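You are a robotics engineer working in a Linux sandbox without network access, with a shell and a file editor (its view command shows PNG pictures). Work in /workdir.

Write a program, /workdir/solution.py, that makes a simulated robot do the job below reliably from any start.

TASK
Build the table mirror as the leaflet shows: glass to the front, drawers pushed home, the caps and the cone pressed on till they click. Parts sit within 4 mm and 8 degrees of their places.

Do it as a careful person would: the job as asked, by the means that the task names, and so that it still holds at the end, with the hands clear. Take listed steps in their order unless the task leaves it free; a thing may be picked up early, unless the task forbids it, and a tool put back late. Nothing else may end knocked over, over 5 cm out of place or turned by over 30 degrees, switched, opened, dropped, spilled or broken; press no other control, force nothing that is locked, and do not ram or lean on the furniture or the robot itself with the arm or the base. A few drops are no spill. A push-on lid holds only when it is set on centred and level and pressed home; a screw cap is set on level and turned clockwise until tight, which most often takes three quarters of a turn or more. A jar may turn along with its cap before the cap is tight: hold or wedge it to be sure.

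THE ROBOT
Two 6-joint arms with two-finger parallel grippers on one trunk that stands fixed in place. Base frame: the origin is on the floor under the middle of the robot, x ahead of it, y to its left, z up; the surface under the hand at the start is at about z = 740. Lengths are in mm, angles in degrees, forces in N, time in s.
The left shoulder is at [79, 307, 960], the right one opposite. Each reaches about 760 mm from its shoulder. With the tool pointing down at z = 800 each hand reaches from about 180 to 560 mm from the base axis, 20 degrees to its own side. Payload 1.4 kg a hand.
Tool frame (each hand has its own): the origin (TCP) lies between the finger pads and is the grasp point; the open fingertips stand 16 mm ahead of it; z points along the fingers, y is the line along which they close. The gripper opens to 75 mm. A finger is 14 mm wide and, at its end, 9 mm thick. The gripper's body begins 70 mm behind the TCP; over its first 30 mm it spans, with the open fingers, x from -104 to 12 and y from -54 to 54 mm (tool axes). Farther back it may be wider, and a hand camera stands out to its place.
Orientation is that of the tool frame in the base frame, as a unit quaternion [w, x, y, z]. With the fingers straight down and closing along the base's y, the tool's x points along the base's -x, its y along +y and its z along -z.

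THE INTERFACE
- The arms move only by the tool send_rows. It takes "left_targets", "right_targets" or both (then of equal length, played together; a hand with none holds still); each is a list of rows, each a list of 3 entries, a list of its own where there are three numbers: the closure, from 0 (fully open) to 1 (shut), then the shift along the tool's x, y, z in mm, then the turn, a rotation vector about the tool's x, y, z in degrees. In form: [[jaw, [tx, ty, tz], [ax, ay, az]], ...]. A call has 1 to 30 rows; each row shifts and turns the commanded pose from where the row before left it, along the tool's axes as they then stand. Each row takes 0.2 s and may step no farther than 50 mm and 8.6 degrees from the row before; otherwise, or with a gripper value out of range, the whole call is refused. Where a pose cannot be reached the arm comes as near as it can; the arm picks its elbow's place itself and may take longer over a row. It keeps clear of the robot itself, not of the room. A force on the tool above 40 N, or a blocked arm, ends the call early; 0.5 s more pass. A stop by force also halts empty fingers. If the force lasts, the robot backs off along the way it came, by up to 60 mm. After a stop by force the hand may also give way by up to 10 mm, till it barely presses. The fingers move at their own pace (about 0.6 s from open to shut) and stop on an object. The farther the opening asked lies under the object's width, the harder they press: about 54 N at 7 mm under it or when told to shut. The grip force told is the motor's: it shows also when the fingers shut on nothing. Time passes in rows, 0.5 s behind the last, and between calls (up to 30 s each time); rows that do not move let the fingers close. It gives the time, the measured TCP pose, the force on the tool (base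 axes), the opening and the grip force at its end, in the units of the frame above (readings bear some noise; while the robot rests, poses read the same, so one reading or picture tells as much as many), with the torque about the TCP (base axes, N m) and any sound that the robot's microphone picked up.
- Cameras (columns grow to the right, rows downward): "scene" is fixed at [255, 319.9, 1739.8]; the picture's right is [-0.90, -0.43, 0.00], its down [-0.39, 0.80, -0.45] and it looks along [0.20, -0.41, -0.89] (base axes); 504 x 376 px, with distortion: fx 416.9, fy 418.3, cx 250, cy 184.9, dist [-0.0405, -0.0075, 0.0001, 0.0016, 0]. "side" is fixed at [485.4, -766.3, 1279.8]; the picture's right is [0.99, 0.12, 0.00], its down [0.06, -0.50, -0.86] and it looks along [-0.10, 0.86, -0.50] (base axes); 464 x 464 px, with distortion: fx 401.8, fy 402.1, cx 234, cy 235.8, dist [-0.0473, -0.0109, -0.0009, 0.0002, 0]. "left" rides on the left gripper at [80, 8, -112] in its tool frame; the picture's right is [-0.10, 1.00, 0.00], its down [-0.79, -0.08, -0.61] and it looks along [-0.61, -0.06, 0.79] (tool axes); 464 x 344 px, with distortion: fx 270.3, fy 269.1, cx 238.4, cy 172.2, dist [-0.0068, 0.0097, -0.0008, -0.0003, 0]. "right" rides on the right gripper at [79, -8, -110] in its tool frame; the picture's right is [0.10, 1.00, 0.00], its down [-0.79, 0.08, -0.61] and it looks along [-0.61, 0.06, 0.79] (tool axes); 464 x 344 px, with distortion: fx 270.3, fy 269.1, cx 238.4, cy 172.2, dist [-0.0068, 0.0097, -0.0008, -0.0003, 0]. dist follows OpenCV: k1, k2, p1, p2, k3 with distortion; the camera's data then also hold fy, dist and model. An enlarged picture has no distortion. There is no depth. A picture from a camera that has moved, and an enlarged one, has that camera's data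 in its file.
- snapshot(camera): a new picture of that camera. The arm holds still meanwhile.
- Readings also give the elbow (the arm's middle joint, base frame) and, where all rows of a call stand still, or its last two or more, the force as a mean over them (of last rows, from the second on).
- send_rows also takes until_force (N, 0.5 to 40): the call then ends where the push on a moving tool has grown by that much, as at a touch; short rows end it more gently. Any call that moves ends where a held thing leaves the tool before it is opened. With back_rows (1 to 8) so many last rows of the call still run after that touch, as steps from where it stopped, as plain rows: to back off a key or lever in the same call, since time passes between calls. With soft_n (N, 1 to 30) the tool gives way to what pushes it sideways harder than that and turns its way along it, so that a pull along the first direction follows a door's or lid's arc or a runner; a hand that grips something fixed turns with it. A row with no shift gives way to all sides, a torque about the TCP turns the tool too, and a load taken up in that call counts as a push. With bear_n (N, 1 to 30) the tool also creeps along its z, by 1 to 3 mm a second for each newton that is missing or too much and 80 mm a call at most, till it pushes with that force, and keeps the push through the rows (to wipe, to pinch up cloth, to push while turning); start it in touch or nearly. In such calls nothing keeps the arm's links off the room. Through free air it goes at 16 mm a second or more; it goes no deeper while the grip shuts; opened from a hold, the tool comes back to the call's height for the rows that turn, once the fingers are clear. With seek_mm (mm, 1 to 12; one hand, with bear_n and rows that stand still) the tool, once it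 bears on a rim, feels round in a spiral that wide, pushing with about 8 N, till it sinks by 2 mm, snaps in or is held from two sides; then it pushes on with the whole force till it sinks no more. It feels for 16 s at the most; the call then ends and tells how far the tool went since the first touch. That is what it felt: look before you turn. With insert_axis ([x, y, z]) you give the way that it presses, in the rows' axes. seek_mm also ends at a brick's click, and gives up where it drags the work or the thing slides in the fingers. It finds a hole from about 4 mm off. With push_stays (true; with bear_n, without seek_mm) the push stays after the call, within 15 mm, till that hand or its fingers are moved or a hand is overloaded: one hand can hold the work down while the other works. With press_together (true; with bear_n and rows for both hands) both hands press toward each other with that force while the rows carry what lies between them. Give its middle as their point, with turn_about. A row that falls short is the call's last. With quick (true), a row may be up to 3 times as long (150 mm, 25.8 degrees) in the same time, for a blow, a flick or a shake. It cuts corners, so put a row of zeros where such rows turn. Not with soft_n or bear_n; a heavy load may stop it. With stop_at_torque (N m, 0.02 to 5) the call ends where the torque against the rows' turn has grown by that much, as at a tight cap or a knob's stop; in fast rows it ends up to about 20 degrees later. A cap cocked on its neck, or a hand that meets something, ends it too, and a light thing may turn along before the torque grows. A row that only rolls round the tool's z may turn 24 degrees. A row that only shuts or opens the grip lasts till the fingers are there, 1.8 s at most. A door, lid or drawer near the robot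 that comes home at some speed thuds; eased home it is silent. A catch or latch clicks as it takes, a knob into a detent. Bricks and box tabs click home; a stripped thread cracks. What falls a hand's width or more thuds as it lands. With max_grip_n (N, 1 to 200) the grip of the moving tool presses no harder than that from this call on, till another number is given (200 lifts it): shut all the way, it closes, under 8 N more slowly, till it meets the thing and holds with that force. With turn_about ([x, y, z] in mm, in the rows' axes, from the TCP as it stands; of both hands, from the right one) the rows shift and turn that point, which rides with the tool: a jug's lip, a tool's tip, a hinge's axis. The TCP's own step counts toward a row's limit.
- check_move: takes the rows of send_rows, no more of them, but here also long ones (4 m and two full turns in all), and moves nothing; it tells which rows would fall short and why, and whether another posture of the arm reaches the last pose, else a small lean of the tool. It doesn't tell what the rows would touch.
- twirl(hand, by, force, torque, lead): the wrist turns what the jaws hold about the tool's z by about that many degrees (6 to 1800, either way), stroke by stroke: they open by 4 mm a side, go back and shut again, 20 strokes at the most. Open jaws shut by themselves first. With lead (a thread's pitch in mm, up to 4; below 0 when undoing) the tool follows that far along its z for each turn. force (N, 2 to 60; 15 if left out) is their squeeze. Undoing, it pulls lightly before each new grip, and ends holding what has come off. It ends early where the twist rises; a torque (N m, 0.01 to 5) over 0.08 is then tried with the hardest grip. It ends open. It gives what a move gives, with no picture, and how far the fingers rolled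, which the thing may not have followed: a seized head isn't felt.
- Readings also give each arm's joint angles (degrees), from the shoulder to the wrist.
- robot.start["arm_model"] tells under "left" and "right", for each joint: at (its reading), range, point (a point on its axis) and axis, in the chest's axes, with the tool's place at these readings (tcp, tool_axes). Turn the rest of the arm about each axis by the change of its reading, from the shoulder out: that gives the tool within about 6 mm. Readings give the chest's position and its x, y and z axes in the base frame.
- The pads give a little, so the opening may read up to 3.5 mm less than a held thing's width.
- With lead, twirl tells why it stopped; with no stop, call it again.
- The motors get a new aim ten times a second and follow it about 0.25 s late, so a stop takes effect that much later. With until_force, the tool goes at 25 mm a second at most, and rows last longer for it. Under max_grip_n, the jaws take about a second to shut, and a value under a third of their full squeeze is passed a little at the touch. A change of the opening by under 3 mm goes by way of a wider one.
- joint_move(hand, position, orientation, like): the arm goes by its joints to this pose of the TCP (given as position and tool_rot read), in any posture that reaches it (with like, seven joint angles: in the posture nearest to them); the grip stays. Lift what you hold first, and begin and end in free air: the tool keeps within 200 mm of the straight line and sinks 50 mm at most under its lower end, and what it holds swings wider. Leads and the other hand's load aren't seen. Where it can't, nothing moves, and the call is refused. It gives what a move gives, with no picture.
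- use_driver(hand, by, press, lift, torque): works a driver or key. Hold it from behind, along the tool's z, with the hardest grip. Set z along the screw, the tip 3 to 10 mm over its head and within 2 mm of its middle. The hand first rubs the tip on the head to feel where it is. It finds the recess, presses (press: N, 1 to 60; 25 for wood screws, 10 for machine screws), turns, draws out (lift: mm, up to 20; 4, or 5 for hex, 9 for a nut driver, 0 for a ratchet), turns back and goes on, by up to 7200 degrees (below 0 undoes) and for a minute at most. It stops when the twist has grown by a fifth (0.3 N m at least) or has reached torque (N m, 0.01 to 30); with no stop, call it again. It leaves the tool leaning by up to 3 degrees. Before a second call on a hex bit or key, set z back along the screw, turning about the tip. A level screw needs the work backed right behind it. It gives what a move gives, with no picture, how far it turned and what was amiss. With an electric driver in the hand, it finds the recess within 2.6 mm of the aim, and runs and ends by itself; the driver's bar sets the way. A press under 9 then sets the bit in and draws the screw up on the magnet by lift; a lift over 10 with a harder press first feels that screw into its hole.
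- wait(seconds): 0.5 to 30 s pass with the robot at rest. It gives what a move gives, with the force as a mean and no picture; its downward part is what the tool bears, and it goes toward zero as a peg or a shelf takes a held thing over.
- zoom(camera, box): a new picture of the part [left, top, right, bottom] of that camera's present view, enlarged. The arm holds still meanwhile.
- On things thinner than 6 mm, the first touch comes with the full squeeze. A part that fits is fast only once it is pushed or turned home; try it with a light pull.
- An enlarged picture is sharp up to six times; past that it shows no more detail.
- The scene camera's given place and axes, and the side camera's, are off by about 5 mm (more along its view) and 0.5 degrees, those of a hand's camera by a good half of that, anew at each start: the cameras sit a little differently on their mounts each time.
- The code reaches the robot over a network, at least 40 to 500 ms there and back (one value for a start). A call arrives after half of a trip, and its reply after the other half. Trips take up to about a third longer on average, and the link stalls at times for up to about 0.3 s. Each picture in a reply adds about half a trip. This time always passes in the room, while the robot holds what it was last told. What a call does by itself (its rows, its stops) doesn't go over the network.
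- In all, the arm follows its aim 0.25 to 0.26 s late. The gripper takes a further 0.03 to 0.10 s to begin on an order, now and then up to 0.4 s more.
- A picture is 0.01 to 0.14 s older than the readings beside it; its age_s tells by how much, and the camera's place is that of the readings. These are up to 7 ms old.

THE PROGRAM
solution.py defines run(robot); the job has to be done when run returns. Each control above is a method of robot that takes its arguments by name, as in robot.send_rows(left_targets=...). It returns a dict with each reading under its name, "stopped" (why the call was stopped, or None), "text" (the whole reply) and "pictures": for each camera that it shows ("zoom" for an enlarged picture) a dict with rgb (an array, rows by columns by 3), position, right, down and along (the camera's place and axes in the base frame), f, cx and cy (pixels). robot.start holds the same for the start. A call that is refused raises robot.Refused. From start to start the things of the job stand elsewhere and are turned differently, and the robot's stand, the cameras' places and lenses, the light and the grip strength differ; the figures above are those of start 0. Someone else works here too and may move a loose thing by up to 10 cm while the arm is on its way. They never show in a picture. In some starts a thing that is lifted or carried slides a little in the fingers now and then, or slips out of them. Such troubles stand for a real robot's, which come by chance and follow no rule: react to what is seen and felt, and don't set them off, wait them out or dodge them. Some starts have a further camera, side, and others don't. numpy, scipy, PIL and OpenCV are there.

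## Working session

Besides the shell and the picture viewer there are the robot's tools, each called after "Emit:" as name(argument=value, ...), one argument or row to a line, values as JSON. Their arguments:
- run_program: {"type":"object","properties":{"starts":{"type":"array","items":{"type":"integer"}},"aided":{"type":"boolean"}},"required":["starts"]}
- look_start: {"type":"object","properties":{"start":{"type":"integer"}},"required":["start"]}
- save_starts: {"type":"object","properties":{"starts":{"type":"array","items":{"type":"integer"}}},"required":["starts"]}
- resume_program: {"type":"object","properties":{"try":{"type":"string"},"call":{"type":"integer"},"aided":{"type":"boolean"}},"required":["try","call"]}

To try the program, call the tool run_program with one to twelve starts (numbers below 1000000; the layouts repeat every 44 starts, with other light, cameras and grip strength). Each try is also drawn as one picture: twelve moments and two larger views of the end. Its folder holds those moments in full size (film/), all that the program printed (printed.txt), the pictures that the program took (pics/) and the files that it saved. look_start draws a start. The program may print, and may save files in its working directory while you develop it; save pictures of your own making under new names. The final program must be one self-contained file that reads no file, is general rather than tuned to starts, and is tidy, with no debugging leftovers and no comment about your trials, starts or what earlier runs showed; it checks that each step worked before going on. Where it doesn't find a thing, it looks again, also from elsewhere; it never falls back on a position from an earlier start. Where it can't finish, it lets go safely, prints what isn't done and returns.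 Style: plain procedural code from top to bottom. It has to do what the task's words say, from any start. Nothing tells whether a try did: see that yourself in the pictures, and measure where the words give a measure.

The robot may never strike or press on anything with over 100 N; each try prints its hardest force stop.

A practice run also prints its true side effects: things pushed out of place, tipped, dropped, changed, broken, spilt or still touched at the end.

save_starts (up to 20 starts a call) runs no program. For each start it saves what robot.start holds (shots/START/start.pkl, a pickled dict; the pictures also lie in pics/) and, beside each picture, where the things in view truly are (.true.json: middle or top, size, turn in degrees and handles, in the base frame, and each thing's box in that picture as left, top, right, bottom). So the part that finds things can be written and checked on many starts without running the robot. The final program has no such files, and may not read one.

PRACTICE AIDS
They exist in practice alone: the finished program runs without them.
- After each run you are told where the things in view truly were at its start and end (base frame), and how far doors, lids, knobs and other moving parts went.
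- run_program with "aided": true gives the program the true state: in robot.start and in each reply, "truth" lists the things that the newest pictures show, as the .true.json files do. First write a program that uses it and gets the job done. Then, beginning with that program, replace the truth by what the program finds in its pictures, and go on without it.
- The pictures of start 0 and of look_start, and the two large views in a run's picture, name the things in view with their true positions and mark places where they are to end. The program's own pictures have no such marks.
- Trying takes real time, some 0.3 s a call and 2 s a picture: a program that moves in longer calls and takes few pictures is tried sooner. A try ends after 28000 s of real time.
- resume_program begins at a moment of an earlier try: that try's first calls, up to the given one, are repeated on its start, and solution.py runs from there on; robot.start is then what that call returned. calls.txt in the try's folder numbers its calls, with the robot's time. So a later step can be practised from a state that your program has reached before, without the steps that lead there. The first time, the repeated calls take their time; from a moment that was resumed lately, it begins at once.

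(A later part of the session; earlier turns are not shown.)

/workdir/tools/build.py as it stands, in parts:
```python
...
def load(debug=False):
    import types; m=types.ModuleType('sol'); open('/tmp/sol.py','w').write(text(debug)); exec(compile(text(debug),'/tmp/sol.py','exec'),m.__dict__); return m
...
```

```bash
cd /workdir && cat src/move.py; cat src/debug.py
```

```text
from cell import *


# ---------------------------------------------------------------- keeping clear

def block(xs, ys, zs):
    return make_shape([(box(xs, ys, zs), '')], step=200, skin_step=500)


# the table, the board, and the space beside the board in which other things may stand (in the board's frame)
GROUND = [block((-900, 900), (-200, 900), (-90, -8)), block((-300, 300), (-150, 150), (-20, 0))]
LEFT_OF = [block((-400, 0), (-140, 330), (-8, 85)), block((-400, -50), (-140, 330), (-8, 142))]
RIGHT_OF = block((0, 400), (-200, 330), (-8, 45))
BEHIND = make_shape([(np.vstack([box((-260, 280), (0, 300), (-8,)), box((-260, 280), (70, 300), (260,))]), '')],
                    step=200, skin_step=500)


def note_elbow_room():
    """The table is bare as far out as a part lies on it, and a little farther."""
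    pts = np.vstack([apply(inv(PLACE['board']) @ PLACE[name], shape_of(name)['corners']) for name in PLACE if name != 'board'])
    left, back = JOB.get('elbow room', (-325, 195))
    JOB['elbow room'] = min(left, pts[:, 0].min() - 34), max(back, pts[:, 1].max() + 25)


def hand_at(hand, T, gap):
    return gripper_at(T, gap, 'hulls') + [(SHAPES['bracket'], T), (SHAPES['camera'], T @ ARM[hand]['mount'])]


def room_round(pieces, but=(), far=25.0):
    """Least distance, up to far, of the (shape, pose) pieces from the things and from what is beside the board."""
    probes = np.vstack([apply(T, shape['probes']) for shape, T in pieces])
    left, back = JOB['elbow room']
    walls = [(LEFT_OF[0], (left, 0, 0)), (LEFT_OF[1], (left, 0, 0)), (RIGHT_OF, (335, 0, 0)), (BEHIND, (0, back, 0))]
    return min([distance_to(shape, PLACE['board'] @ pose(at), probes, far) + 4 for shape, at in walls]
               + [distance_between(piece, thing(name), far) for piece in pieces for name in PLACE
                  if name != 'board' and name not in but])


def over_ground(pieces):
    probes = np.vstack([apply(T, shape['probes']) for shape, T in pieces])
    return min(distance_to(shape, PLACE['board'], probes) for shape in GROUND)


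def arm_room(hand, T, but=()):
    """Least distance of the wrist and the forearm from the things."""
    frames = links(hand, inverse(hand, T))
    elbow, wrist, last = (frames[i][:3, 3] for i in (2, 3, 4))
    pts = np.array([last, wrist, 0.7 * wrist + 0.3 * elbow])
    return min(distance_to(*thing(name), pts, 80) for name in PLACE if name not in but) - 42


def trunk_room(hand, T):
    """Least distance of the hand from the robot's trunk, as the hand truly lies and as the robot reads it."""
    return min(distance_to(*TRUNK, apply(at, shape['probes'])) - spare - (13 if k < 3 else 0)
               for tool, spare in ((T, 3), (forward(hand, joints_for(hand, T)), 0))
               for k, (shape, at) in enumerate(hand_at(hand, tool, 75) + load_of(hand, tool)))


def arms_apart(hand, T):
    """Least distance of the arm with its tool at T from the other arm."""
    chains = []
    for side, tool in ((hand, T), (OTHER[hand], tool_pose(OTHER[hand]))):
        elbow, wrist, last = (frame[:3, 3] for frame in links(side, inverse(side, tool))[2:5])
        chains.append(np.vstack([elbow, (elbow + wrist) / 2, wrist, last, apply(tool, [(-44, 0, -85), (40, 0, -115), (0, 0, -20)])]))
    return np.linalg.norm(chains[0][:, None] - chains[1], axis=2).min() - 130


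def clearance(hand, T):
    pieces = hand_at(hand, T, ARM[hand]['gap']) + load_of(hand, T)
    return min(room_round(pieces), over_ground(pieces), arm_room(hand, T), trunk_room(hand, T), arms_apart(hand, T))


# ---------------------------------------------------------------- moving

def aim_of(hand):
    """The joint readings that the arm would have if it touched nothing."""
    return read_joints(hand) if ARM[hand].get('aim') is None else ARM[hand]['aim']


def jaw_of(hand):
    return 1 - ARM[hand]['gap'] / 75 if HELD.get('hand') != hand else 1.0


def still_held():
    return read_gap(HELD['hand']) > max(HELD['way']['width'] - 5.5, 1.0)


def rows_through(hand, joints):
    rows, last = [], forward(hand, aim_of(hand))
    for q in joints:
        T = forward(hand, q)
        rows.append([float(jaw_of(hand)), (inv(last) @ T)[:3, 3].tolist(), rotvec(inv(last) @ T).tolist()])
        last = T
    return rows


def play(hand, rows, **options):
    """Send the rows; tells whether they were stopped at a touch that was asked for."""
    ARM[hand]['aim'] = None
    for first in range(0, len(rows), 30):
        reply = command('send_rows', **{hand + '_targets': rows[first:first + 30]}, **options)
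        stopped = reply['stopped']
        if "would meet the robot's body" in reply['text']:
            raise Trouble(f'the {hand} hand came too near the trunk')
        if HELD.get('hand') == hand and not still_held():
            raise Trouble(f"the {HELD['name']} has left the fingers")
        if stopped and 'until_force' not in options:
            raise Trouble(f'the {hand} arm was stopped: {stopped}')
        if stopped:
            return True
    return False


def line(A, B, step):
    distance, angle = gap_between(A, B)
    n = int(max(distance / step, angle / min(5, step / 4))) + 1
    return np.array([blend(A, B, (i + 1) / n) for i in range(n)])


def slide(hand, *stops, step=12.0, **options):
    """Go straight from each true pose to the next."""
    stops = [pose_at(hand, aim_of(hand)), *stops]
    poses = np.vstack([line(A, B, step) for A, B in zip(stops, stops[1:])])
    return play(hand, rows_through(hand, joints_for(hand, poses)), **options)


def push(hand, *stops, step=3.0):
    """Aim at the poses though something may be in the way; gives how far the soft arm stays behind the last."""
    slide(hand, *stops, step=step)
    ARM[hand]['aim'] = joints_for(hand, stops[-1])
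    return stops[-1][:3, 3] - tool_pose(hand)[:3, 3]


def move_to(hand, T, step=12.0, within=1.3):
    """Go straight to T and take up what the soft joints leave over."""
    for _ in range(3):
        distance, angle = gap_between(tool_pose(hand), T)
        if distance < within and angle < within / 1.5:
            break
        slide(hand, T, step=step)


def set_gap(hand, gap):
    ARM[hand]['gap'], aim = float(np.clip(gap, 0, 75)), ARM[hand].get('aim')
    play(hand, [[jaw_of(hand), [0, 0, 0], [0, 0, 0]]])
    ARM[hand]['aim'] = aim


def toward_shoulder(hand, T):
    return unit((BASE_X - T[0, 3], SIDE[hand] * BASE_Y - T[1, 3], 0))


def raised(hand, T, height):
    """T lifted by the height; where the joints ask for it, drawn toward the shoulder or lifted less."""
    inward = toward_shoulder(hand, T)
    options = sorted(box(np.linspace(0, height, 8), range(0, 200, 10), (0,)), key=lambda o: 3 * o[0] + o[1])
    poses = np.array([shifted(T, (height - less) * UP + d * inward) for less, d, _ in options])
    return poses[np.minimum(margin_of(joints_for(hand, poses)), 3).argmax()]


def leg(hand, qa, qb, step=24.0):
    """Joint angles from one posture to another: along a straight line where the joints allow it."""
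    joints = np.vstack([qa, joints_for(hand, line(pose_at(hand, qa), pose_at(hand, qb), step))])
    if np.abs(np.diff(joints, axis=0)).max() < 12 and margin_of(joints).min() > min(margin_of(joints[[0, -1]]).min(), 4) - 1:
        return joints[1:]
    turn = np.abs(qb - qa)
    return np.linspace(qa, qb, int(max(turn[:3].sum() * 8 / step, turn.sum() / 7)) + 2)[1:]


def route(hand, goal):
    """The lowest way to the goal that keeps clear, as joint angles, with its least clearance."""
    start = tool_pose(hand)
    enough = min(16, clearance(hand, start) - 2, clearance(hand, goal) - 2)
    top, best = max(start[2, 3], goal[2, 3]), (-99.0, None)
    for height in (None, 0, 25, 50, 85, 125, 170):
        stops = [] if height is None else [raised(hand, T, top + height - T[2, 3]) for T in (start, goal)]
        postures = [read_joints(hand)] + [joints_for(hand, T) for T in stops + [goal]]
        joints = np.vstack([leg(hand, a, b) for a, b in zip(postures, postures[1:])])
        room = 99.0
        for q in joints:
            room = min(room, clearance(hand, pose_at(hand, q)))
            if room < best[0]:
                break
        best = max(best, (room, joints), key=lambda b: b[0])
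        if best[0] >= enough:
            break
    return best[1], best[0] - min(enough, 5)


def travel(hand, goal):
    joints, room = route(hand, goal)
    if room < 0:
        raise Trouble(f'the {hand} hand has no free way')
    ARM[hand]['way out'] = None
    play(hand, rows_through(hand, joints))
    if HELD.get('hand') != hand and abs(read_gap(hand) - ARM[hand]['gap']) > 4:
        set_gap(hand, ARM[hand]['gap'])


def park(hand):
    if np.abs(read_joints(hand) - PARKED).max() < 4:
        return
    if 'board' in PLACE:
        travel(hand, pose_at(hand, PARKED))
    else:
        play(hand, rows_through(hand, np.linspace(read_joints(hand), PARKED, 24)[1:]))


def viewpoint(hand, spot, distances, headings, pitches=(0, 12, 24)):
    """A free pose from which the hand's camera sees the spot a little above the fingers, or None."""
    for heading, distance, pitch in box(headings, distances, pitches):
        T = tool_down((0, 0, 0), heading, pitch)
        T = shifted(T, spot - apply(T @ ARM[hand]['mount'], distance * unit((0, -0.2, 1))))
        if margin_of(joints_for(hand, T)) > 8 and clearance(hand, T) > 20:
            return T
    return None


def stand_off(hand, T):
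    """A free pose above T, and near it."""
    ahead = unit(T[:3, :3] @ (-1, 0, 1) * (1, 1, 0))
    for up, on in sorted(box((45, 80, 120), (0, -40, 40), (0,))[:, :2], key=np.linalg.norm):
        at = raised(hand, shifted(T, on * ahead), up)
        if margin_of(joints_for(hand, at)) > 2 and clearance(hand, at) > 12:
            return at
    return T


def watch(T):
    """Bring the free hand to where it best sees, from another side, the load of the tool at T."""
    holder, hand = HELD['hand'], OTHER[HELD['hand']]
    load = load_of(holder, T)
    middle, others = middle_of(*load[0]), [part + (1.2,) for part in gripper_at(T, read_gap(holder))] + screens()

    def worth(at):
        rays = (unit(middle - apply(tool, ARM[side]['mount'][:3, 3])) for side, tool in ((holder, T), (hand, at)))
        return outline(sight_of(hand, at), load, others)[2].sum() * np.linalg.norm(np.cross(*rays))

    ARM[hand]['gap'], spot = 75, (middle + middle_of(*thing('chest'))) / 2
    poses = [viewpoint(hand, spot, (420, 480, 360), [-SIDE[hand] * heading], (32, 22, 42)) for heading in (50, 35, 65, 20, 80)]
    poses = [at for at in poses if at is not None]
    if not poses:
        raise Trouble(f'the {hand} hand finds no place to watch from')
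    travel(hand, max(poses, key=worth))
# ================================================================ development only
import pickle as _pk, time as _time, os as _os, traceback as _tb, zlib as _zl
np.set_printoptions(precision=1, suppress=True, linewidth=220)
_D = {'n': 0, 'log': None, 'rec': None, 'truth': {}, 'looks': 0, 't0': _time.time(), 'views': [], 'depth': 0}


def _say(*a):
    if _D['log'] is None:
        _D['log'] = open('debug.txt', 'w')
    print(f"[{_D['n']}]", *a, file=_D['log'], flush=True)


def _truth_of(name):
    key = {'chest': 'chest', 'mirror': 'round', 'drawer': name.split()[0] + ' mini', 'post': 'mirror post', 'cap': 'post cap',
           'dish': 'dish', 'cone': 'cone', 'stand': 'stand', 'board': 'board'}[kind_of(name)]
    return [t for t in _D.get('last', []) if key in t['name']]


def _rel(name, T):
    """estimate and truth in the chest's frame"""
    if 'chest' not in PLACE and HELD.get('name') != 'chest':
        return ''
    C = PLACE.get('chest', T)
    mid = lambda n, X: apply(X, (0, 0, 37) if n == 'chest' else shape_of(n)['middle'])
    est = mid(name, T)
    if name == 'chest':
        tr = _truth_of(name)
        return f"est {est} y{yaw_of(T):.1f} t{tilt_of(T):.1f}" + (f" true {tr[0]['centre']} y{tr[0]['yaw']} t{tr[0]['tilt']}" if tr else '')
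    out = f"inchest {apply(inv(C), T[:3, 3])} r{rotvec(inv(C) @ T)}"
    tc, tr = _truth_of('chest'), _truth_of(name)
    if tc and tr:
        off = np.array(tc[0]['centre']) - mid('chest', C)
        t = min(tr, key=lambda t: np.linalg.norm(t['centre'] - off - est))
        out += f" err {(est + off - t['centre']) @ C[:3, :3]} ttilt {t.get('tilt')}"
    return out


_command = command
def command(control, **kw):
    if not _os.environ.get('REPLAY'):
        with open('states.pkl', 'ab') as f:
            _pk.dump((_D['n'], {k: v for k, v in JOB.items() if k not in ('robot', 'now', 'views', 'screens')}, ARM, HELD, SEATED, PLACE, DOUBT, DONE, UNSURE), f)
    _D['n'] += 1
    r = _command(control, **kw)
    if _D['rec'] is None:
        _D['rec'] = open('replies.pkl', 'wb') if not _os.environ.get('REPLAY') else False
        if _D['rec']:
            _pk.dump(JOB['robot'].start, _D['rec'])
    if _D['rec']:
        slim = dict(r, pictures={c: dict(p, rgb=cv2.imencode('.png', p['rgb'])[1]) for c, p in r.get('pictures', {}).items()})
        _pk.dump((control, kw, slim), _D['rec']); _D['rec'].flush()
    if r.get('truth'):
        _D['last'] = r['truth']
    if control in ('send_rows', 'wait'):
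        h = 'left' if 'left_targets' in kw else 'right'
        rows = kw.get(h + '_targets', [])
        opts = {k: v for k, v in kw.items() if 'targets' not in k}
        extra = {k: v for k, v in r.items() if not k.startswith(('left', 'right', 'chest')) and k not in ('text', 'clock', 'pictures', 'truth') and v}
        net = np.sum([row[1] for row in rows], axis=0) @ read_pose(h)[:3, :3].T if rows else 0
        _say(f"  {h[0]} {len(rows)} d{net} {opts or ''} p{np.array(r[h + '_position'])} F{np.array(r[h + '_force'])} gap {r[h + '_finger_gap']} {extra or ''}")
    return r


_take_view = take_view
def take_view(camera, box=None):
    v = _take_view(camera, box)
    _D['views'].append(v)
    return v


def _overlay(view, things, others, text=''):
    im = view['rgb'][..., ::-1].copy()
    if things:
        pts, _, _, owner = outline(view, things, others, 5)
        for p in project(view, pts)[0]:
            cv2.circle(im, (int(p[0] * 16), int(p[1] * 16)), 8, (0, 255, 255), -1, cv2.LINE_AA, 4)
    cv2.putText(im, text, (3, 14), 0, 0.45, (255, 255, 255), 1)
    return im


_match_room = match_room
def match_room(*a):
    _D['fit'] = _match_room(*a)
    return _D['fit']


_locate = locate
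def locate(*a, **k):
    r = _locate(*a, **k)
    _D.setdefault('loc', []).append(f"{r['score']:.2f}({r['share']:.2f},{r['colour']:.2f},{r['amount']:.0f})")
    return r


_look = look
def look(hand, name='board', *a, **k):
    _D['views'], _D['loc'], _D['fit'] = [], [], None
    before, was, held = tool_pose(hand), dict(PLACE), HELD.get('T')
    t = _time.time()
    verdict = _look(hand, name, *a, **k)
    T, fit = tool_pose(hand), _D['fit']
    _say(f"LOOK {hand[0]} {name} {verdict} fix {as_vector(T @ inv(before), T[:3, 3])[:3]}"
         + (f" m {fit['matched']:.0f}/{fit['amount'].sum():.0f}" if fit else ''), *_D['loc'])
    if name != 'board' and verdict == 'found':
        d = as_vector(PLACE[name] @ inv(was[name]), middle_of(*thing(name)))
        _say(f"   {name} moved{' MUCH' if abs(d).max() > 2 else ''} {d} {_rel(name, PLACE[name])}")
    if HELD.get('hand') == hand:
        d = as_vector(HELD['T'] @ inv(held), np.zeros(3))
        _say(f"   held {HELD['name']} slid{' MUCH' if abs(d).max() > 2.5 else ''} {d} {_rel(HELD['name'], T @ HELD['T'])}")
    ims = [_overlay(v, [thing(n) for n in PLACE] + load_of(hand, T), [p + (1.0,) for h in SIDE for p in gripper_at(tool_pose(h), read_gap(h))],
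                    f"{_D['n']} {name}") for v in JOB['views']]
    _os.makedirs('dbg', exist_ok=True)
    cv2.imwrite(f"dbg/{_D['n']:04d}.jpg", np.hstack([im[:344] if len(im) >= 344 else np.pad(im, ((0, 344 - len(im)), (0, 0), (0, 0))) for im in ims]), [1, 90])
    return verdict


_look_across = look_across
def look_across(hand, near):
    _D['views'], _D['loc'] = [], []
    before = held_pose()
    _look_across(hand, near)
    d = as_vector(held_pose() @ inv(before), near.mean(axis=0)).reshape(2, 3) @ PLACE['chest'][:3, :3]
    _say(f"ACROSS {hand[0]}", *_D['loc'], f"held {HELD['name']} by {d.ravel()} {_rel(HELD['name'], held_pose())}")
    h = HELD['hand']
    cv2.imwrite(f"dbg/{_D['n']:04d}.jpg", _overlay(_D['views'][0], [thing(n) for n in PLACE] + load_of(h, tool_pose(h)),
                [p + (1.0,) for h in SIDE for p in gripper_at(tool_pose(h), read_gap(h))], f"{_D['n']} across"), [1, 90])


_measure = measure
def measure(name, *a):
    _D['loc'] = []
    at, score, plain = _measure(name, *a)
    _say('MEASURE', name, plain, *_D['loc'], 'NONE' if score < FOUND else
         f"off {middle_of(shape_of(name), at) - middle_of(shape_of(name), seat_near(name, at))} " + _rel(name, PLACE['chest'] @ at))
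    return at, score, plain


_push = push
def push(hand, *a, **k):
    lag = _push(hand, *a, **k)
    _say('   lag', lag @ PLACE['chest'][:3, :3] if 'chest' in PLACE else lag)
    return lag


_went_in = went_in
def went_in(name, *a):
    r = _went_in(name, *a)
    _say('WENT_IN' if r else 'STUCK', name, JOB['heard'].split())
    return r


_take_stock = take_stock
def take_stock(view, names):
    _D['loc'] = []
    r = _take_stock(view, names)
    _say('STOCK missing', [n for n in names if n not in PLACE], '; '.join(f"{n} {_rel(n, PLACE[n])}" for n in PLACE if n == 'chest'))
    _os.makedirs('dbg', exist_ok=True)
    cv2.imwrite(f"dbg/{_D['n']:04d}s.jpg", _overlay(view, [thing(n) for n in PLACE], []), [1, 90])
    return r


_seek = seek
def seek(views, name, *a):
    _D['loc'] = []
    _seek(views, name, *a)
    _say('SEEK', name, len(views), *_D['loc'], f"at {middle_of(*thing(name))} up {PLACE[name][:3, 2]} t{tilt_of(PLACE[name]):.0f} true "
         + str([(t['centre'], t['tilt']) for t in _truth_of(name)]) if name in PLACE else 'NONE')
    if len(views) > 1 or 'told' in views[0] and views[0].get('shaded'):
        cv2.imwrite(f"dbg/{_D['n']:04d}e.jpg", np.hstack([_overlay(v, [thing(name)] if name in PLACE else [], [], name) for v in views]), [1, 90])


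def _traced(name):
    inner = globals()[name]
    def outer(*a, **k):
        _say(name.upper(), *[x for x in a if isinstance(x, str)],
             *[f"{x['hand']} pitch {x['way']['pitch']} w {x['way']['width']} cost {x['cost']:.1f}"
               for x in a if isinstance(x, dict) and 'way' in x], f"t={_time.time() - _D['t0']:.0f}")
        try:
            return inner(*a, **k)
        except Trouble as e:
            if not getattr(e, 'said', False):
                _say('TROUBLE', e); e.said = True
            raise
    globals()[name] = outer


for _n in ('survey', 'calibrate', 'take', 'approach', 'line_up', 'let_go', 'put_down', 'set_chest', 'push_home', 'bring', 'recover', 'inspect', 'centre_mirror', 'next_step', 'examine'):
    if _n in globals():
        _traced(_n)

def restore(robot, run_dir, n):
    """state of an earlier try after its call n"""
    with open(f'/workdir/runs/{run_dir}/states.pkl', 'rb') as f:
        while True:
            st = _pk.load(f)
            if st[0] == n:
                break
    for store, saved in zip((JOB, ARM, HELD, SEATED, PLACE, DOUBT, DONE, UNSURE), st[1:]):
        store.clear()
        store.update(saved)
    JOB.update(robot=robot, now=robot.start, heard='', troubles=0)
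    _D['n'] = n
    cv2.setNumThreads(1)
    if 'left_position' not in robot.start:
        command('wait', seconds=0.5)


_run = run
def run(robot):
    try:
        if _os.path.exists('/workdir/hook.py'):
            exec(open('/workdir/hook.py').read(), globals())
        _run(robot)
    except Exception:
        _say(_tb.format_exc())
        print('CRASH', _tb.format_exc().splitlines()[-1])
    _say(f"END t={_time.time() - _D['t0']:.0f} cpu={_time.process_time():.0f}")
```

```bash
cd /workdir && cat src/plan.py
```

```text
from move import *


# ---------------------------------------------------------------- choosing hand, grip and place

DRAWER_OUT = 42.0     # how far a drawer still stands out when the fingers let go of it
CLEAR = 7.0           # how far before its seat's mouth a part is lined up
DEPTH = {'drawer': DRAWER_LENGTH - DRAWER_OUT, 'cone': 7.2, 'dish': 4.0, 'post': 22.0, 'mirror': FORK_DEPTH, 'cap': CAP_DEPTH}


def grip(at, heading, pitch, width, cost, seats=True, back=48):
    """A way to hold a part, with the pads' middle at a point of it; the hand stands back so far to look."""
    return {'G': tool_down(at, heading, pitch) @ pose((0, 0, -3)), 'pitch': pitch, 'width': width, 'cost': cost,
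            'seats': seats, 'back': pose((0, 0, -back))}


def tips_of(pitch):
    """The fingers' lowest corner, from the pads' middle."""
    return apply(tool_down((0, 0, 0), 0, pitch), (7 * np.sign(pitch), 0, 13))


def grips_of(kind):
    if kind == 'chest':
        return [grip(at + (68,), heading, pitch, 22.4, abs(pitch - 10) / 30 + (heading % 180 == 0) * 0.6)
                for at in SOCKETS for heading in (0, 90, 180, 270) for pitch in (-12, 0, 12, 24, 36)]
    if kind == 'drawer':
        return ([grip((0, 4 + pitch / 4, 21), 90, pitch, 58, abs(pitch - 30) / 20 + max(21 - pitch, 0) / 3, back=72 - pitch / 3)
                 for pitch in range(-6, 45, 6)]
                + [grip((0, y, 17), heading, pitch, 58, abs(pitch - 15) / 30 + abs(y - 45) / 60, False)
                   for y in (18, 45, 72) for heading in (90, -90) for pitch in (-12, 0, 15, 30, 40)]
                + [grip(at, heading + turn, pitch, 3, 3, False) for turn in (0, 180) for pitch in (0, 15, 30, 40)
                   for at, heading in (((0, 88.5, 24), 0), ((-27.5, 45, 24), 90), ((27.5, 45, 24), 90))])
    if kind == 'post':
        return [grip((0, 0, 66), heading, pitch, 13.8, abs(pitch - 24) / 20 + heading / 900)
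                for heading in (0, 90) for pitch in (0, 12, 24, 36, 48)]
    if kind == 'mirror':
        return [grip(rot((0, side * angle, 0)) @ (0, 0, 46), 90 + 90 * side, pitch, 9.8, abs(angle) / 40 + (pitch < 0) * 0.5)
                for side in (-1, 1) for pitch, angle in ((-30, 0), (-30, -25), (-15, 0), (0, 0), (15, 0), (30, 0), (30, 25),
                                                         (45, 20), (45, 40), (56, 40))]
    tips, width = {'dish': (6.5, 44.2), 'cone': (3.5, 23.8), 'cap': (2.0, 26.6)}[kind]
    return [grip((0, 0, tips) - tips_of(pitch) * (pitch > 25, 0, 1), 0, pitch, width, abs(pitch - 12) / 25)
            for pitch in (-12, -5, 3, 12, 22, 30, 37, 44)]


GRIPS = {kind_of(name): grips_of(kind_of(name)) for name in PARTS}


# where a part that lies anyhow is taken, and the directions across it, each as long as it is wide
SPANS = {'dish': ((0, 0, 9), circle(44, 0)), 'cone': ((0, 0, 5), circle(23.7, 0)), 'cap': ((0, 0, 7), circle(26.5, 0)),
         'post': ((0, 0, 58), [(13.8, 0, 0), (-13.8, 0, 0), (0, 13.8, 0), (0, -13.8, 0)]),
         'drawer': ((0, 42, 16), [(58, 0, 0), (-58, 0, 0), (0, 0, 31.2), (0, 0, -31.2)])}


def rough_grips(name):
    """The ways in reach to take a part however it lies: across it, with the fingertips just clear of what it lies on."""
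    part, ways = PLACE[name], []
    at, spans = SPANS.get(kind_of(name), (None, []))
    for span in spans:
        y, width = part[:3, :3] @ unit(span), np.linalg.norm(span)
        for pitch in range(-40, 57, 8) if abs(y[2]) < 0.4 else ():
            T = tool_down(apply(part, at), np.degrees(np.arctan2(-y[0], y[1])), pitch, np.degrees(np.arcsin(y[2])))
            T = shifted(T @ pose((0, 0, -3)), 5 * UP)
            if any(np.isfinite(reach_cost(hand, [T, T])) for hand in SIDE):
                fingers = gripper_at(T, width + 20, 'hulls')[:2]
                room = min(over_ground(fingers), room_round(fingers, set(PLACE) - set(TOPS)))
                ways.append(dict(grip(at, 0, pitch, width, abs(pitch - 8) / 30 + 8 * abs(y[2]), kind_of(name) == 'post'),
                                 G=inv(part) @ shifted(T, np.clip(3.5 - room, 0, 8) * UP)))
    return ways


def lies_flat(name):
    return name in PLACE and tilt_of(PLACE[name]) > 45


def twins(name):
    """The turns of a part that leave it the same."""
    step = 15 if kind_of(name) in ROUND else 180 if kind_of(name) == 'post' else 360
    return np.array([pose(turn=(0, 0, yaw)) for yaw in range(0, 360, step)])


def pick_turns(name):
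    """The turns in which a part may be taken, with their costs: the mirror and the small parts may rock into the grip."""
    leans = np.array({'mirror': (0, 5, 9, 12, 15), 'cone': (0, -10, 10), 'cap': (0, -10, 10)}.get(kind_of(name), (0,)))
    turns = np.array([twin @ pose(turn=(lean, 0, 0)) for lean in leans for twin in twins(name)])
    return turns, np.repeat((leans / 6) ** 2, len(twins(name)))


def lift_of(name, T):
    """The shift that frees a part at pose T."""
    if name == 'mirror':
        return T[..., :3, 2] * np.where(T[..., 2, 3:] > FELT_Z + 100, FORK_DEPTH + CLEAR, 22)
    return UP * (27 if kind_of(name) == 'post' else 20)


def opening(name, way):
    return min(75, way['width'] + (38 if name == 'mirror' else 20))


def along(T, shift):
    out = np.array(T)
    out[..., :3, 3] += shift
    return out


def reach_cost(hand, poses):
    """Cost of coming near the joints' limits or the trunk, and of a stretched arm, which is unsteady."""
    joints = [joints_for(hand, T) for T in poses]
    margin = np.min([margin_of(q) for q in joints], axis=0)
    stretch = np.maximum(44 - np.minimum(joints[0][..., 2], joints[1][..., 2]), 0)
    corners = np.array([ARM[hand]['mount'][:, 3], (12, -54, -67, 1), (12, 54, -67, 1), (12, 0, 0, 1)]).T
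    room = np.min([np.maximum(T[..., 0, :] @ corners - (192, 176, 176, 176), T[..., 2, :] @ corners - 873).min(axis=-1)
                   for T in poses], axis=0)
    cost = (np.maximum(14 - margin, 0) ** 2 + np.maximum(14 - room, 0) ** 2 + 1.5 * stretch ** 2) / 40
    return np.where((margin > 0) & (room > 0), cost, np.inf)


def stops_of(part, way, shift):
    """Tool poses at a part's pose (or poses): holding it, with it shifted clear, and standing back from it."""
    T = part @ way['G']
    return T, along(T, shift), T @ way['back']


def room_cost(room):
    return np.inf if room < 2.5 else max(14 - room, 0) ** 2 / 25


def out_of_sight(hand, T, spot, but):
    """Whether another thing stands between the spot and the camera of the hand at T."""
    eye = apply(T, ARM[hand]['mount'][:3, 3])
    return any(hidden_by(shape, at, eye, spot[None], grow)[0] for shape, at, grow in screens(but, 4.0))


def pick_room(hand, name, way, part):
    stops = stops_of(part, way, lift_of(name, part))
    room = min(min(room_round(hand_at(hand, T, gap), [name]), arm_room(hand, T), trunk_room(hand, T),
                   over_ground(hand_at(hand, T, 0)[2:]) - 6)
               for T, gap in zip(stops + stops[:1], (opening(name, way), way['width'], opening(name, way), way['width'])))
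    return min(room, 6) if out_of_sight(hand, stops[2], stops[0][:3, 3], [name]) else room


def place_room(hand, name, way, part, shift, onto):
    stops, shape = stops_of(part, way, shift), shape_of(name)
    hands = [hand_at(hand, T, min(75, way['width'] + 10)) for T in stops]
    room = min(min(room_round(pieces[2:], [name]), arm_room(hand, T, [name]), trunk_room(hand, T), over_ground(pieces[2:]) - 6,
                   room_round(pieces[:2], [name] + onto), room_round(pieces[:2], [name]) + 7 * bool(onto))
               for T, pieces in zip(stops, hands))
    room = min(room, room_round([(shape, part), (shape, along(part, shift))], [name, *(onto + list(SEATED) if onto else ['stand'] * (name == 'mirror'))]))
    screened = onto and out_of_sight(hand, stops[1], part[:3, 3] + shift, [name, 'chest', 'post 1', 'post 2'])
    return min(room, 4) if screened else room


def reach_table(name, parts, shift, ways):
    """Cost of reaching each pose of a part with each hand and grip."""
    return np.array([[reach_cost(hand, stops_of(parts, way, shift)) for way in ways] for hand in SIDE])


def plan_carry(name, goals, costs, shift, onto=(), then=None, rough=False):
    """The best hand, grip, turn to take the part in and goal to bring it to (along -shift), or None.

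    then gives a further cost for a goal; it is asked only about the promising ones.
    After troubles, chance has a say, so that the same one is not met again.
    """
    in_hand, rough = HELD.get('name') == name, rough or lies_flat(name)
    ways = [HELD['way']] if in_hand else rough_grips(name) if rough else GRIPS[kind_of(name)]
    ways = [way for way in ways if way['seats'] or not onto]
    if not ways or not len(goals):
        return None
    if in_hand:
        turns, taking = [np.eye(4)], np.array([[[0.0 if hand == HELD['hand'] else np.inf]] for hand in SIDE])
    else:
        turns, turn_costs = (np.eye(4)[None], 0) if rough else pick_turns(name)
        starts = PLACE[name] @ turns
        taking = reach_table(name, starts, lift_of(name, starts), ways) + turn_costs + [[way['cost']] for way in ways]
        taking += np.random.default_rng(JOB['troubles']).random(taking.shape) * min(JOB['troubles'], 3)
    leaving = reach_table(name, goals, shift, ways) + costs
    checked, asked = set(), []
    while len(checked) < 400:
        total = taking.min(axis=2) + leaving.min(axis=2)
        h, w = np.unravel_index(total.argmin(), total.shape)
        hand, i, j = list(SIDE)[h], taking[h, w].argmin(), leaving[h, w].argmin()
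        if np.isinf(total[h, w]):
            break
        if not in_hand and ('take', h, w, i) not in checked:
            checked.add(('take', h, w, i))
            taking[h, w, i] += room_cost(pick_room(hand, name, ways[w], starts[i]))
        elif ('leave', h, w, j) not in checked:
            checked.add(('leave', h, w, j))
            leaving[h, w, j] += room_cost(place_room(hand, name, ways[w], goals[j], shift, list(onto)))
        elif then and j not in asked:
            asked.append(j)
            further = max(then(goals[j]) - costs[j] - 1.5, 0)
            leaving[:, :, alike(goals, goals[j], 0.1, 35)] += min(further, 5)
            leaving[:, :, j] += max(further - 5, 0)
            if len(asked) == 15:
                leaving[:, :, np.setdiff1d(np.arange(len(goals)), asked)] = np.inf
        else:
            return {'hand': hand, 'way': ways[w], 'turn': turns[i], 'goal': goals[j], 'cost': total[h, w]}
    return None


def free_room(name, poses, but=(), outline_pts=None):
    """How far a part at each pose would lie from the other things; below 0 where it is off the board."""
    cell, corner, board = 3.0, np.array([-420.0, -330.0]), inv(PLACE['board'])
    free = np.ones((220, 280), np.uint8)
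    for other in PLACE:
        if other not in ('board', name, *but):
            pts = (apply(board @ PLACE[other], shape_of(other)['corners'])[:, :2] - corner) / cell
            cv2.fillConvexPoly(free, cv2.convexHull(pts.round().astype(np.int32)), 0)
    distance = np.minimum(cv2.distanceTransform(free, cv2.DIST_L2, 5), 300) * cell
    own = shape_of(name)['probes'] if outline_pts is None else outline_pts
    own = own[np.unique(np.round(apply(poses[0], own)[:, :2] / 12), axis=0, return_index=True)[1]]
    pts = ((board @ poses)[:, :2] @ np.c_[own, np.ones(len(own))].T).transpose(0, 2, 1)
    i, j = np.clip((pts - corner) / cell, 0, (279, 219)).round().astype(int).transpose(2, 0, 1)
    off_board = (np.abs(pts) > (294, 144)).any(axis=(1, 2))
    return np.where(off_board & (outline_pts is None), -1, distance[j, i].min(axis=1))


def board_poses(step, yaws):
    spots = box(np.arange(-270, 271, step), np.arange(-120, 121, step), (0,))
    return PLACE['board'] @ np.array([pose(p, (0, 0, yaw)) for p in spots for yaw in yaws])


LANE = box(np.linspace(-110, 110, 20), np.linspace(-175, 55, 20), (0,))     # what the work needs round the chest


def lane_of(chest):
    return apply(chest, LANE)


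def entry_of(name, seat):
    """Where the hand lets go of a part that goes to this seat, and the shift that has it clear of the seat."""
    clear = DEPTH[kind_of(name)] + CLEAR
    return (seat @ pose((0, -DRAWER_OUT - BAY_SUNK, 3)), FRONT * clear) if name in DRAWERS else (seat, UP * clear)


def work_costs(chests):
    """Cost of reaching all the open seats for each pose of the chest."""
    total = 0
    for name in [name for name in PARTS[1:] if name not in SEATED and name in PLACE]:
        ways = [way for way in GRIPS[kind_of(name)] if way['seats']]
        turns, turn_costs = pick_turns(name)
        starts = PLACE[name] @ turns
        taking = (reach_table(name, starts, lift_of(name, starts), ways) + turn_costs).min(axis=2)
        if kind_of(name) not in STAND_SEATS or lies_flat(name):
            taking = np.minimum(taking, 5)
        entry, shift = entry_of(name, seats_of(name)[-name.endswith('2')])
        goals = chests[:, None] @ entry @ twins(name)[::1 + (kind_of(name) in ROUND)]
        leaving = reach_table(name, goals, chests[:, None, :3, :3] @ shift, ways).min(axis=3)
        total = total + np.minimum((leaving + (taking + [way['cost'] for way in ways])[:, :, None]).min(axis=(0, 1)), 60)
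    return total


def askew(poses):
    """Cost of facing away from the robot."""
    return 3 * (1 + poses[:, 1, 0]) + 25 * np.maximum(poses[:, 1, 0] + 0.45, 0)


def chest_costs(poses):
    """How ill each pose of the chest suits the work: all seats should be in easy reach, with room in front."""
    room = free_room('chest', poses, ['dish', *SEATED])
    by_drawers = free_room('chest', poses, [name for name in PLACE if name not in DRAWERS or name in SEATED])
    lane = free_room('chest', poses, ['dish', *DRAWERS, *SEATED], LANE)
    in_front = sum(free_room('chest', poses, [n for n in PLACE if n != name or n in SEATED], LANE) < 3 for name in DRAWERS)
    costs = np.where(room < 5, np.inf, np.maximum(22 - room, 0) ** 2 / 40 + np.maximum(45 - by_drawers, 0) ** 2 / 100
                     + (lane < 3) * 5 + 2 * in_front ** 2 + askew(poses)
                     + np.maximum(210 - poses[:, 0] @ (0, -185, 0, 1), 0) ** 2 / 40 * (not DONE >= set(DRAWERS)))
    chosen = np.argsort(costs)[:min(500, np.isfinite(costs).sum())]
    work = np.full(len(poses), np.inf)
    work[chosen] = work_costs(poses[chosen])
    return costs + work


def whereabouts(name):
    return held_pose() if HELD.get('name') == name else PLACE[name]


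def spare_poses(name, avoid=None):
    """Free poses for putting a part by, on the board or in the stand, with their costs."""
    kind = kind_of(name)
    if kind == 'mirror':
        poses = np.array([PLACE['stand'] @ STAND_SEATS[kind][0] @ turn for turn in (np.eye(4), ABOUT) if 'stand' in PLACE]).reshape(-1, 4, 4)
        room = np.array([room_round([(shape_of(name), T)], [name, 'stand']) for T in poses])
    else:
        poses = board_poses(30, (0,) if kind in ROUND else range(0, 360, 30))
        room = free_room(name, poses, SEATED if name == 'chest' else ())
    middles = (poses @ np.r_[shape_of(name)['middle'], 1])[:, :3]
    costs = np.maximum(30 - room, 0) ** 2 / 100 + np.linalg.norm(middles - middle_of(shape_of(name), whereabouts(name)), axis=1) / 150
    if avoid is not None and kind != 'mirror':
        distance = np.linalg.norm(middles[:, None, :2] - avoid[None, :, :2], axis=2).min(axis=1)
        costs += np.clip(shape_of(name)['radius'] + 10 - distance, 0, 40) / 2
    keep = room > 8
    return (poses[keep][:, None] @ twins(name)).reshape(-1, 4, 4), np.repeat(costs[keep], len(twins(name)))


RIGHTS_ITSELF = {'drawer': 42, 'dish': 45, 'cone': 24, 'cap': 30}     # the tilt from which a part falls back on its foot


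def plan_rescue(name):
    """A plan to put a part by as upright as can be; else across the arm's reach, where the wrist can right it next."""
    shape, now, safe = shape_of(name), whereabouts(name), RIGHTS_ITSELF.get(kind_of(name), 0)
    tilt, axis = tilt_of(now), unit(np.cross(now[:3, 2], UP) + 0.05 * now[:3, 0])
    goals, costs = [], []
    for left in {min(angle, tilt) for angle in (0, safe / 2, safe, 100, 180)}:
        T = pose(turn=(tilt - left) * axis) @ now
        T = shifted(T, -np.r_[middle_of(shape, T)[:2], apply(T, shape['corners'])[:, 2].min()])
        poses = board_poses(40, range(0, 360, 15)) @ T
        room = free_room(name, poses)
        poses, room = poses[room > 15], room[room > 15]
        outward = poses[:, :2, 3] - np.c_[np.full(len(poses), BASE_X), np.sign(poses[:, 1, 3]) * BASE_Y]
        reach, lengthwise = np.linalg.norm(outward, axis=1), np.abs(np.sum(unit(outward) * poses[:, :2, 2], axis=1))
        goals.append(poses)
        costs.append(np.maximum(60 - room, 0) ** 2 / 400 + np.abs(reach - 380) / 60
                     + (left / 15 if left <= safe else 10 + left / 30 + 6 * lengthwise))
    return plan_carry(name, np.vstack(goals), np.concatenate(costs), 20 * UP, rough=True)


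def plan_detour(name, goals, costs, shift, onto=()):
    """A plan to put the part by where it can be taken again for one of the goals."""
    poses, spare_costs = spare_poses(name)
    if not len(poses) or lies_flat(name):
        return None
    ways = [way for way in GRIPS[kind_of(name)] if way['seats'] or not onto]
    onward = (reach_table(name, goals, shift, ways) + costs).min(axis=2) + [way['cost'] for way in ways]
    onward = (reach_table(name, poses, lift_of(name, poses), ways) + onward[:, :, None]).min(axis=(0, 1))
    if kind_of(name) in ROUND:
        onward = np.repeat(onward.reshape(-1, len(twins(name))).min(axis=1), len(twins(name)))

    def then(spot):
        places, held = dict(PLACE), dict(HELD)
        PLACE[name] = spot
        HELD.clear()
        plan = plan_carry(name, goals, costs, shift, onto)
        PLACE.pop(name)
        PLACE.update(places)
        HELD.update(held)
        return plan['cost'] + spare_costs[np.abs(poses - spot).sum(axis=(1, 2)).argmin()] if plan else np.inf

    return plan_carry(name, poses, spare_costs + onward, 20 * UP, then=then)
```

```bash
cd /workdir && cat /tmp/c2.py; cat tools/t_survey.py; cat tools/t_mirror.py; cat tools/ed.py; cat tools/build.py
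```

```text
import sys; sys.path.insert(0,'/workdir/tools')
from dv import *
import build; m=build.load()
import os
for s in map(int,sys.argv[1:]):
    S=pickle.load(open(f'/workdir/shots/{s}/start.pkl','rb')); W=full_truth(s); out=f'{s:3d}'
    for cam in ('scene','side'):
        v=m.make_view(S['pictures'][cam]); 
        sc=[]; loc=m.locate
        def locate(*a,**k):
            r=loc(*a,**k); sc.append(r['score']); return r
        m.locate=locate
        B=m.find_board(v); m.locate=loc
        out+=f' | {cam} '+('NONE' if B is None else f"{np.linalg.norm((B-W['board'])[:3,3]):3.0f}mm {abs(wrap(yaw_of(B)-yaw_of(W['board']))):.1f}")+f' {max(sc):.2f}'
    print(out,flush=True)
"""t_survey.py RUN... : first survey of recorded runs with the present sources"""
import sys,os,time; sys.path.insert(0,'/workdir/tools')
import replay, numpy as np
def patch(m):
    def calibrate(hand): raise replay.Halt('')
    m.calibrate=calibrate
for run in sys.argv[1:]:
    t=time.time()
    os.chdir('/workdir')
    if os.path.exists('/workdir/hook.py'): pass
    m,r=replay.replay('/workdir/runs/'+run,patch=patch)
    tr=r.start['truth']; m._D['last']=tr
    out=[]; errs={}
    for n in m.loose():
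        if n not in m.PLACE: out.append(n+' MISSING'); continue
        mid=m.middle_of(*m.thing(n)); ts=m._truth_of(n)
        if not ts: continue
        t0=min(ts,key=lambda t:np.linalg.norm(t['centre']-mid))
        errs[n]=(mid-t0['centre'])[:2]
    c=np.median(list(errs.values()),axis=0)
    print(run,f'{time.time()-t:.0f}s',' '.join(f"{n[:4]}:{np.linalg.norm(e-c):.0f}"+(f"t{m.tilt_of(m.PLACE[n]):.0f}" if m.tilt_of(m.PLACE[n])>2 else '') for n,e in errs.items()),*out,'mirror rel',round(m.wrap(m.yaw_of(m.PLACE['mirror'])-m.yaw_of(m.PLACE['stand']))) if 'mirror' in m.PLACE and 'stand' in m.PLACE else None,flush=True)
"""t_mirror.py VARIANT RUN... : replay the mirror's line-up looks with another shape; errors against the truth"""
import sys,re; sys.path.insert(0,'/workdir/tools')
import st; from st import *
def vec(s): return np.array(list(map(float,s.split())))
m=st.m; m._say=lambda *a:None
def shape(R=56.6,h=4.9,c=2.0,t=2.35,g=51.1):
    prof=[(R-c,-h),(R,c-h),(R,h-c),(R-c,h)] if c else [(R,-h),(R,h)]
    tabs=[(m.box((s*55,s*80.5),(-t,t),(-m.TAB_HALF,m.TAB_HALF)),'rose') for s in (-1,1)]
    sh=m.make_shape([(m.along_y(m.turned(prof,n=48)),'rose')]+tabs,[(m.along_y(m.circle(g,-h,n=48)),m.FRONT)],skin_step=3)
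    sh['skin_colour'][(sh['skin'][:,1]<0.1-h)&(np.hypot(sh['skin'][:,0],sh['skin'][:,2])<52)]=''
    return sh
variants=eval(sys.argv[1]); shapes=[shape(**v) for v in variants]
tot=[[] for _ in shapes]
for run in sys.argv[2:]:
    ns=[]
    for l in open(f'/workdir/runs/{run}/debug.txt'):
        x=re.search(r'^\[(\d+)\] ACROSS.*held mirror by \[[^]]*\] inchest \[([^]]*)\]',l)
        if x and 165<vec(x[2])[2]<190: ns.append(int(x[1]))
    out=run
    for k,sh in enumerate(shapes):
        m.SHAPES['mirror']=sh; rows=[]
        for n in ns[:3]:
            at(run,n-3); R=replies(run); tr={}
            for r in R[n-4:n+1]:
                for t in r[2].get('truth') or []: tr[t['name']]=t
            ch=[t for k_,t in tr.items() if 'chest' in k_][0]; mi=[t for k_,t in tr.items() if 'round' in k_][0]
            ty=(m.rot((0,0,-ch['yaw']))@(np.array(mi['centre'])-ch['centre']))[1]; tyaw=m.wrap(mi['yaw']-ch['yaw'])
            h=m.HELD['hand']; spots=m.box((-80,80),(0,),(-m.TAB_HALF,))
            near=np.vstack([m.apply(m.PLACE['chest']@m.seats_of('mirror')[0],spots),m.apply(m.held_pose(),spots)])
            for rep in range(2):
                m.JOB['robot'].n=n-3; m._D['views']=[]
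                m._look(h,'chest',near); A=m.inv(m.PLACE['chest'])@m.held_pose(); sc=m._D['loc'][-2]
                m._look_across(m.OTHER[h],near); B=m.inv(m.PLACE['chest'])@m.held_pose()
            rows.append([m.yaw_of(A)-tyaw,A[1,3]-ty,m.yaw_of(B)-tyaw,B[1,3]-ty,float(sc[5:9])])
        r=np.mean(rows,0); tot[k].append(r); out+=' | %4.1f %4.1f  %4.1f %4.1f %.2f'%tuple(r)
    print(out,flush=True); st._R.clear()
print('mean',*[np.mean(t,0).round(2).tolist() for t in tot]); print('sd',*[np.std(t,0).round(2).tolist() for t in tot])
"""sub(file, old, new): exact single replacement in src/"""
def sub(f, old, new):
    p=f'/workdir/src/{f}.py'; s=open(p).read()
    assert s.count(old)==1, (f, s.count(old), old[:70])
    open(p,'w').write(s.replace(old,new))
def between(f, a, b, new):
    p=f'/workdir/src/{f}.py'; s=open(p).read()
    i=s.index(a); j=s.index(b,i+1) if b else len(s)
    open(p,'w').write(s[:i]+new+s[j:])
"""build.py [debug] : join src/*.py into solution.py"""
import re,sys
ORDER=['geo','kin','shape','parts','see','find','cell','move','plan','job']
def text(debug=False):
    body=[]
    for n in ORDER:
        s=open(f'/workdir/src/{n}.py').read()
        s=re.sub(r'^(from \w[\w.]* import .*|import \w+.*)\n','',s,flags=re.M)
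        body.append(s.strip('\n'))
    s=open('/workdir/src/head.txt').read()+'\n\n'+'\n\n\n'.join(body)+'\n'
    if debug: s+='\n\n'+open('/workdir/src/debug.py').read()
    return s
def load(debug=False):
    import types; m=types.ModuleType('sol'); open('/tmp/sol.py','w').write(text(debug)); exec(compile(text(debug),'/tmp/sol.py','exec'),m.__dict__); return m
if __name__=='__main__':
    open('/workdir/solution.py','w').write(text('debug' in sys.argv))
```

```bash
cd /workdir && cat tools/mont.py | head -30; ls runs/027_start61 runs/027_start61/pics | head -30; python3 - <<'E'
import cv2, numpy as np, pickle
ims=[]
for s in (61,60,46,55,104,105,17,149):
    S=pickle.load(open(f'/workdir/shots/{s}/start.pkl','rb'))
    im=S['pictures']['scene']['rgb'][...,::-1].copy(); im=cv2.resize(im,(480,360))
    cv2.putText(im,str(s),(5,20),0,0.7,(0,255,255),2); ims.append(im)
cv2.imwrite('v/a.png',np.vstack([np.hstack(ims[:4]),np.hstack(ims[4:])]))
E
```

```text
import sys, cv2, numpy as np
def mont(files, out, cols=3, scale=1.0, label=True):
    ims=[cv2.imread(f) if isinstance(f,str) else f for f in files]
    ims=[cv2.resize(i,None,fx=scale,fy=scale,interpolation=cv2.INTER_CUBIC if scale>1 else cv2.INTER_AREA) for i in ims]
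    h=max(i.shape[0] for i in ims); w=max(i.shape[1] for i in ims)
    rows=(len(ims)+cols-1)//cols
    M=np.zeros((rows*h,cols*w,3),np.uint8)
    for k,i in enumerate(ims):
        r,c=divmod(k,cols); M[r*h:r*h+i.shape[0],c*w:c*w+i.shape[1]]=i
        if label and isinstance(files[k],str):
            cv2.putText(M,'/'.join(files[k].split('/')[-3::2])[-26:-4],(c*w+3,r*h+12),0,0.4,(0,255,255),1)
    cv2.imwrite(out,M)
if __name__=='__main__':
    mont(sys.argv[4:],sys.argv[1],int(sys.argv[2]),float(sys.argv[3]))
runs/027_start61:
calls.txt
debug.txt
film
film.png
pics
printed.txt
replies.pkl
solution.py
states.pkl

runs/027_start61/pics:
000_left.json
000_left.png
000_right.json
000_right.png
000_scene.json
000_scene.png
000_side.json
000_side.png
002_left.json
002_left.png
003_right.json
003_right.png
009_scene.json
009_scene.png
010_side.json
010_side.png
012_scene.json
012_scene.png
```

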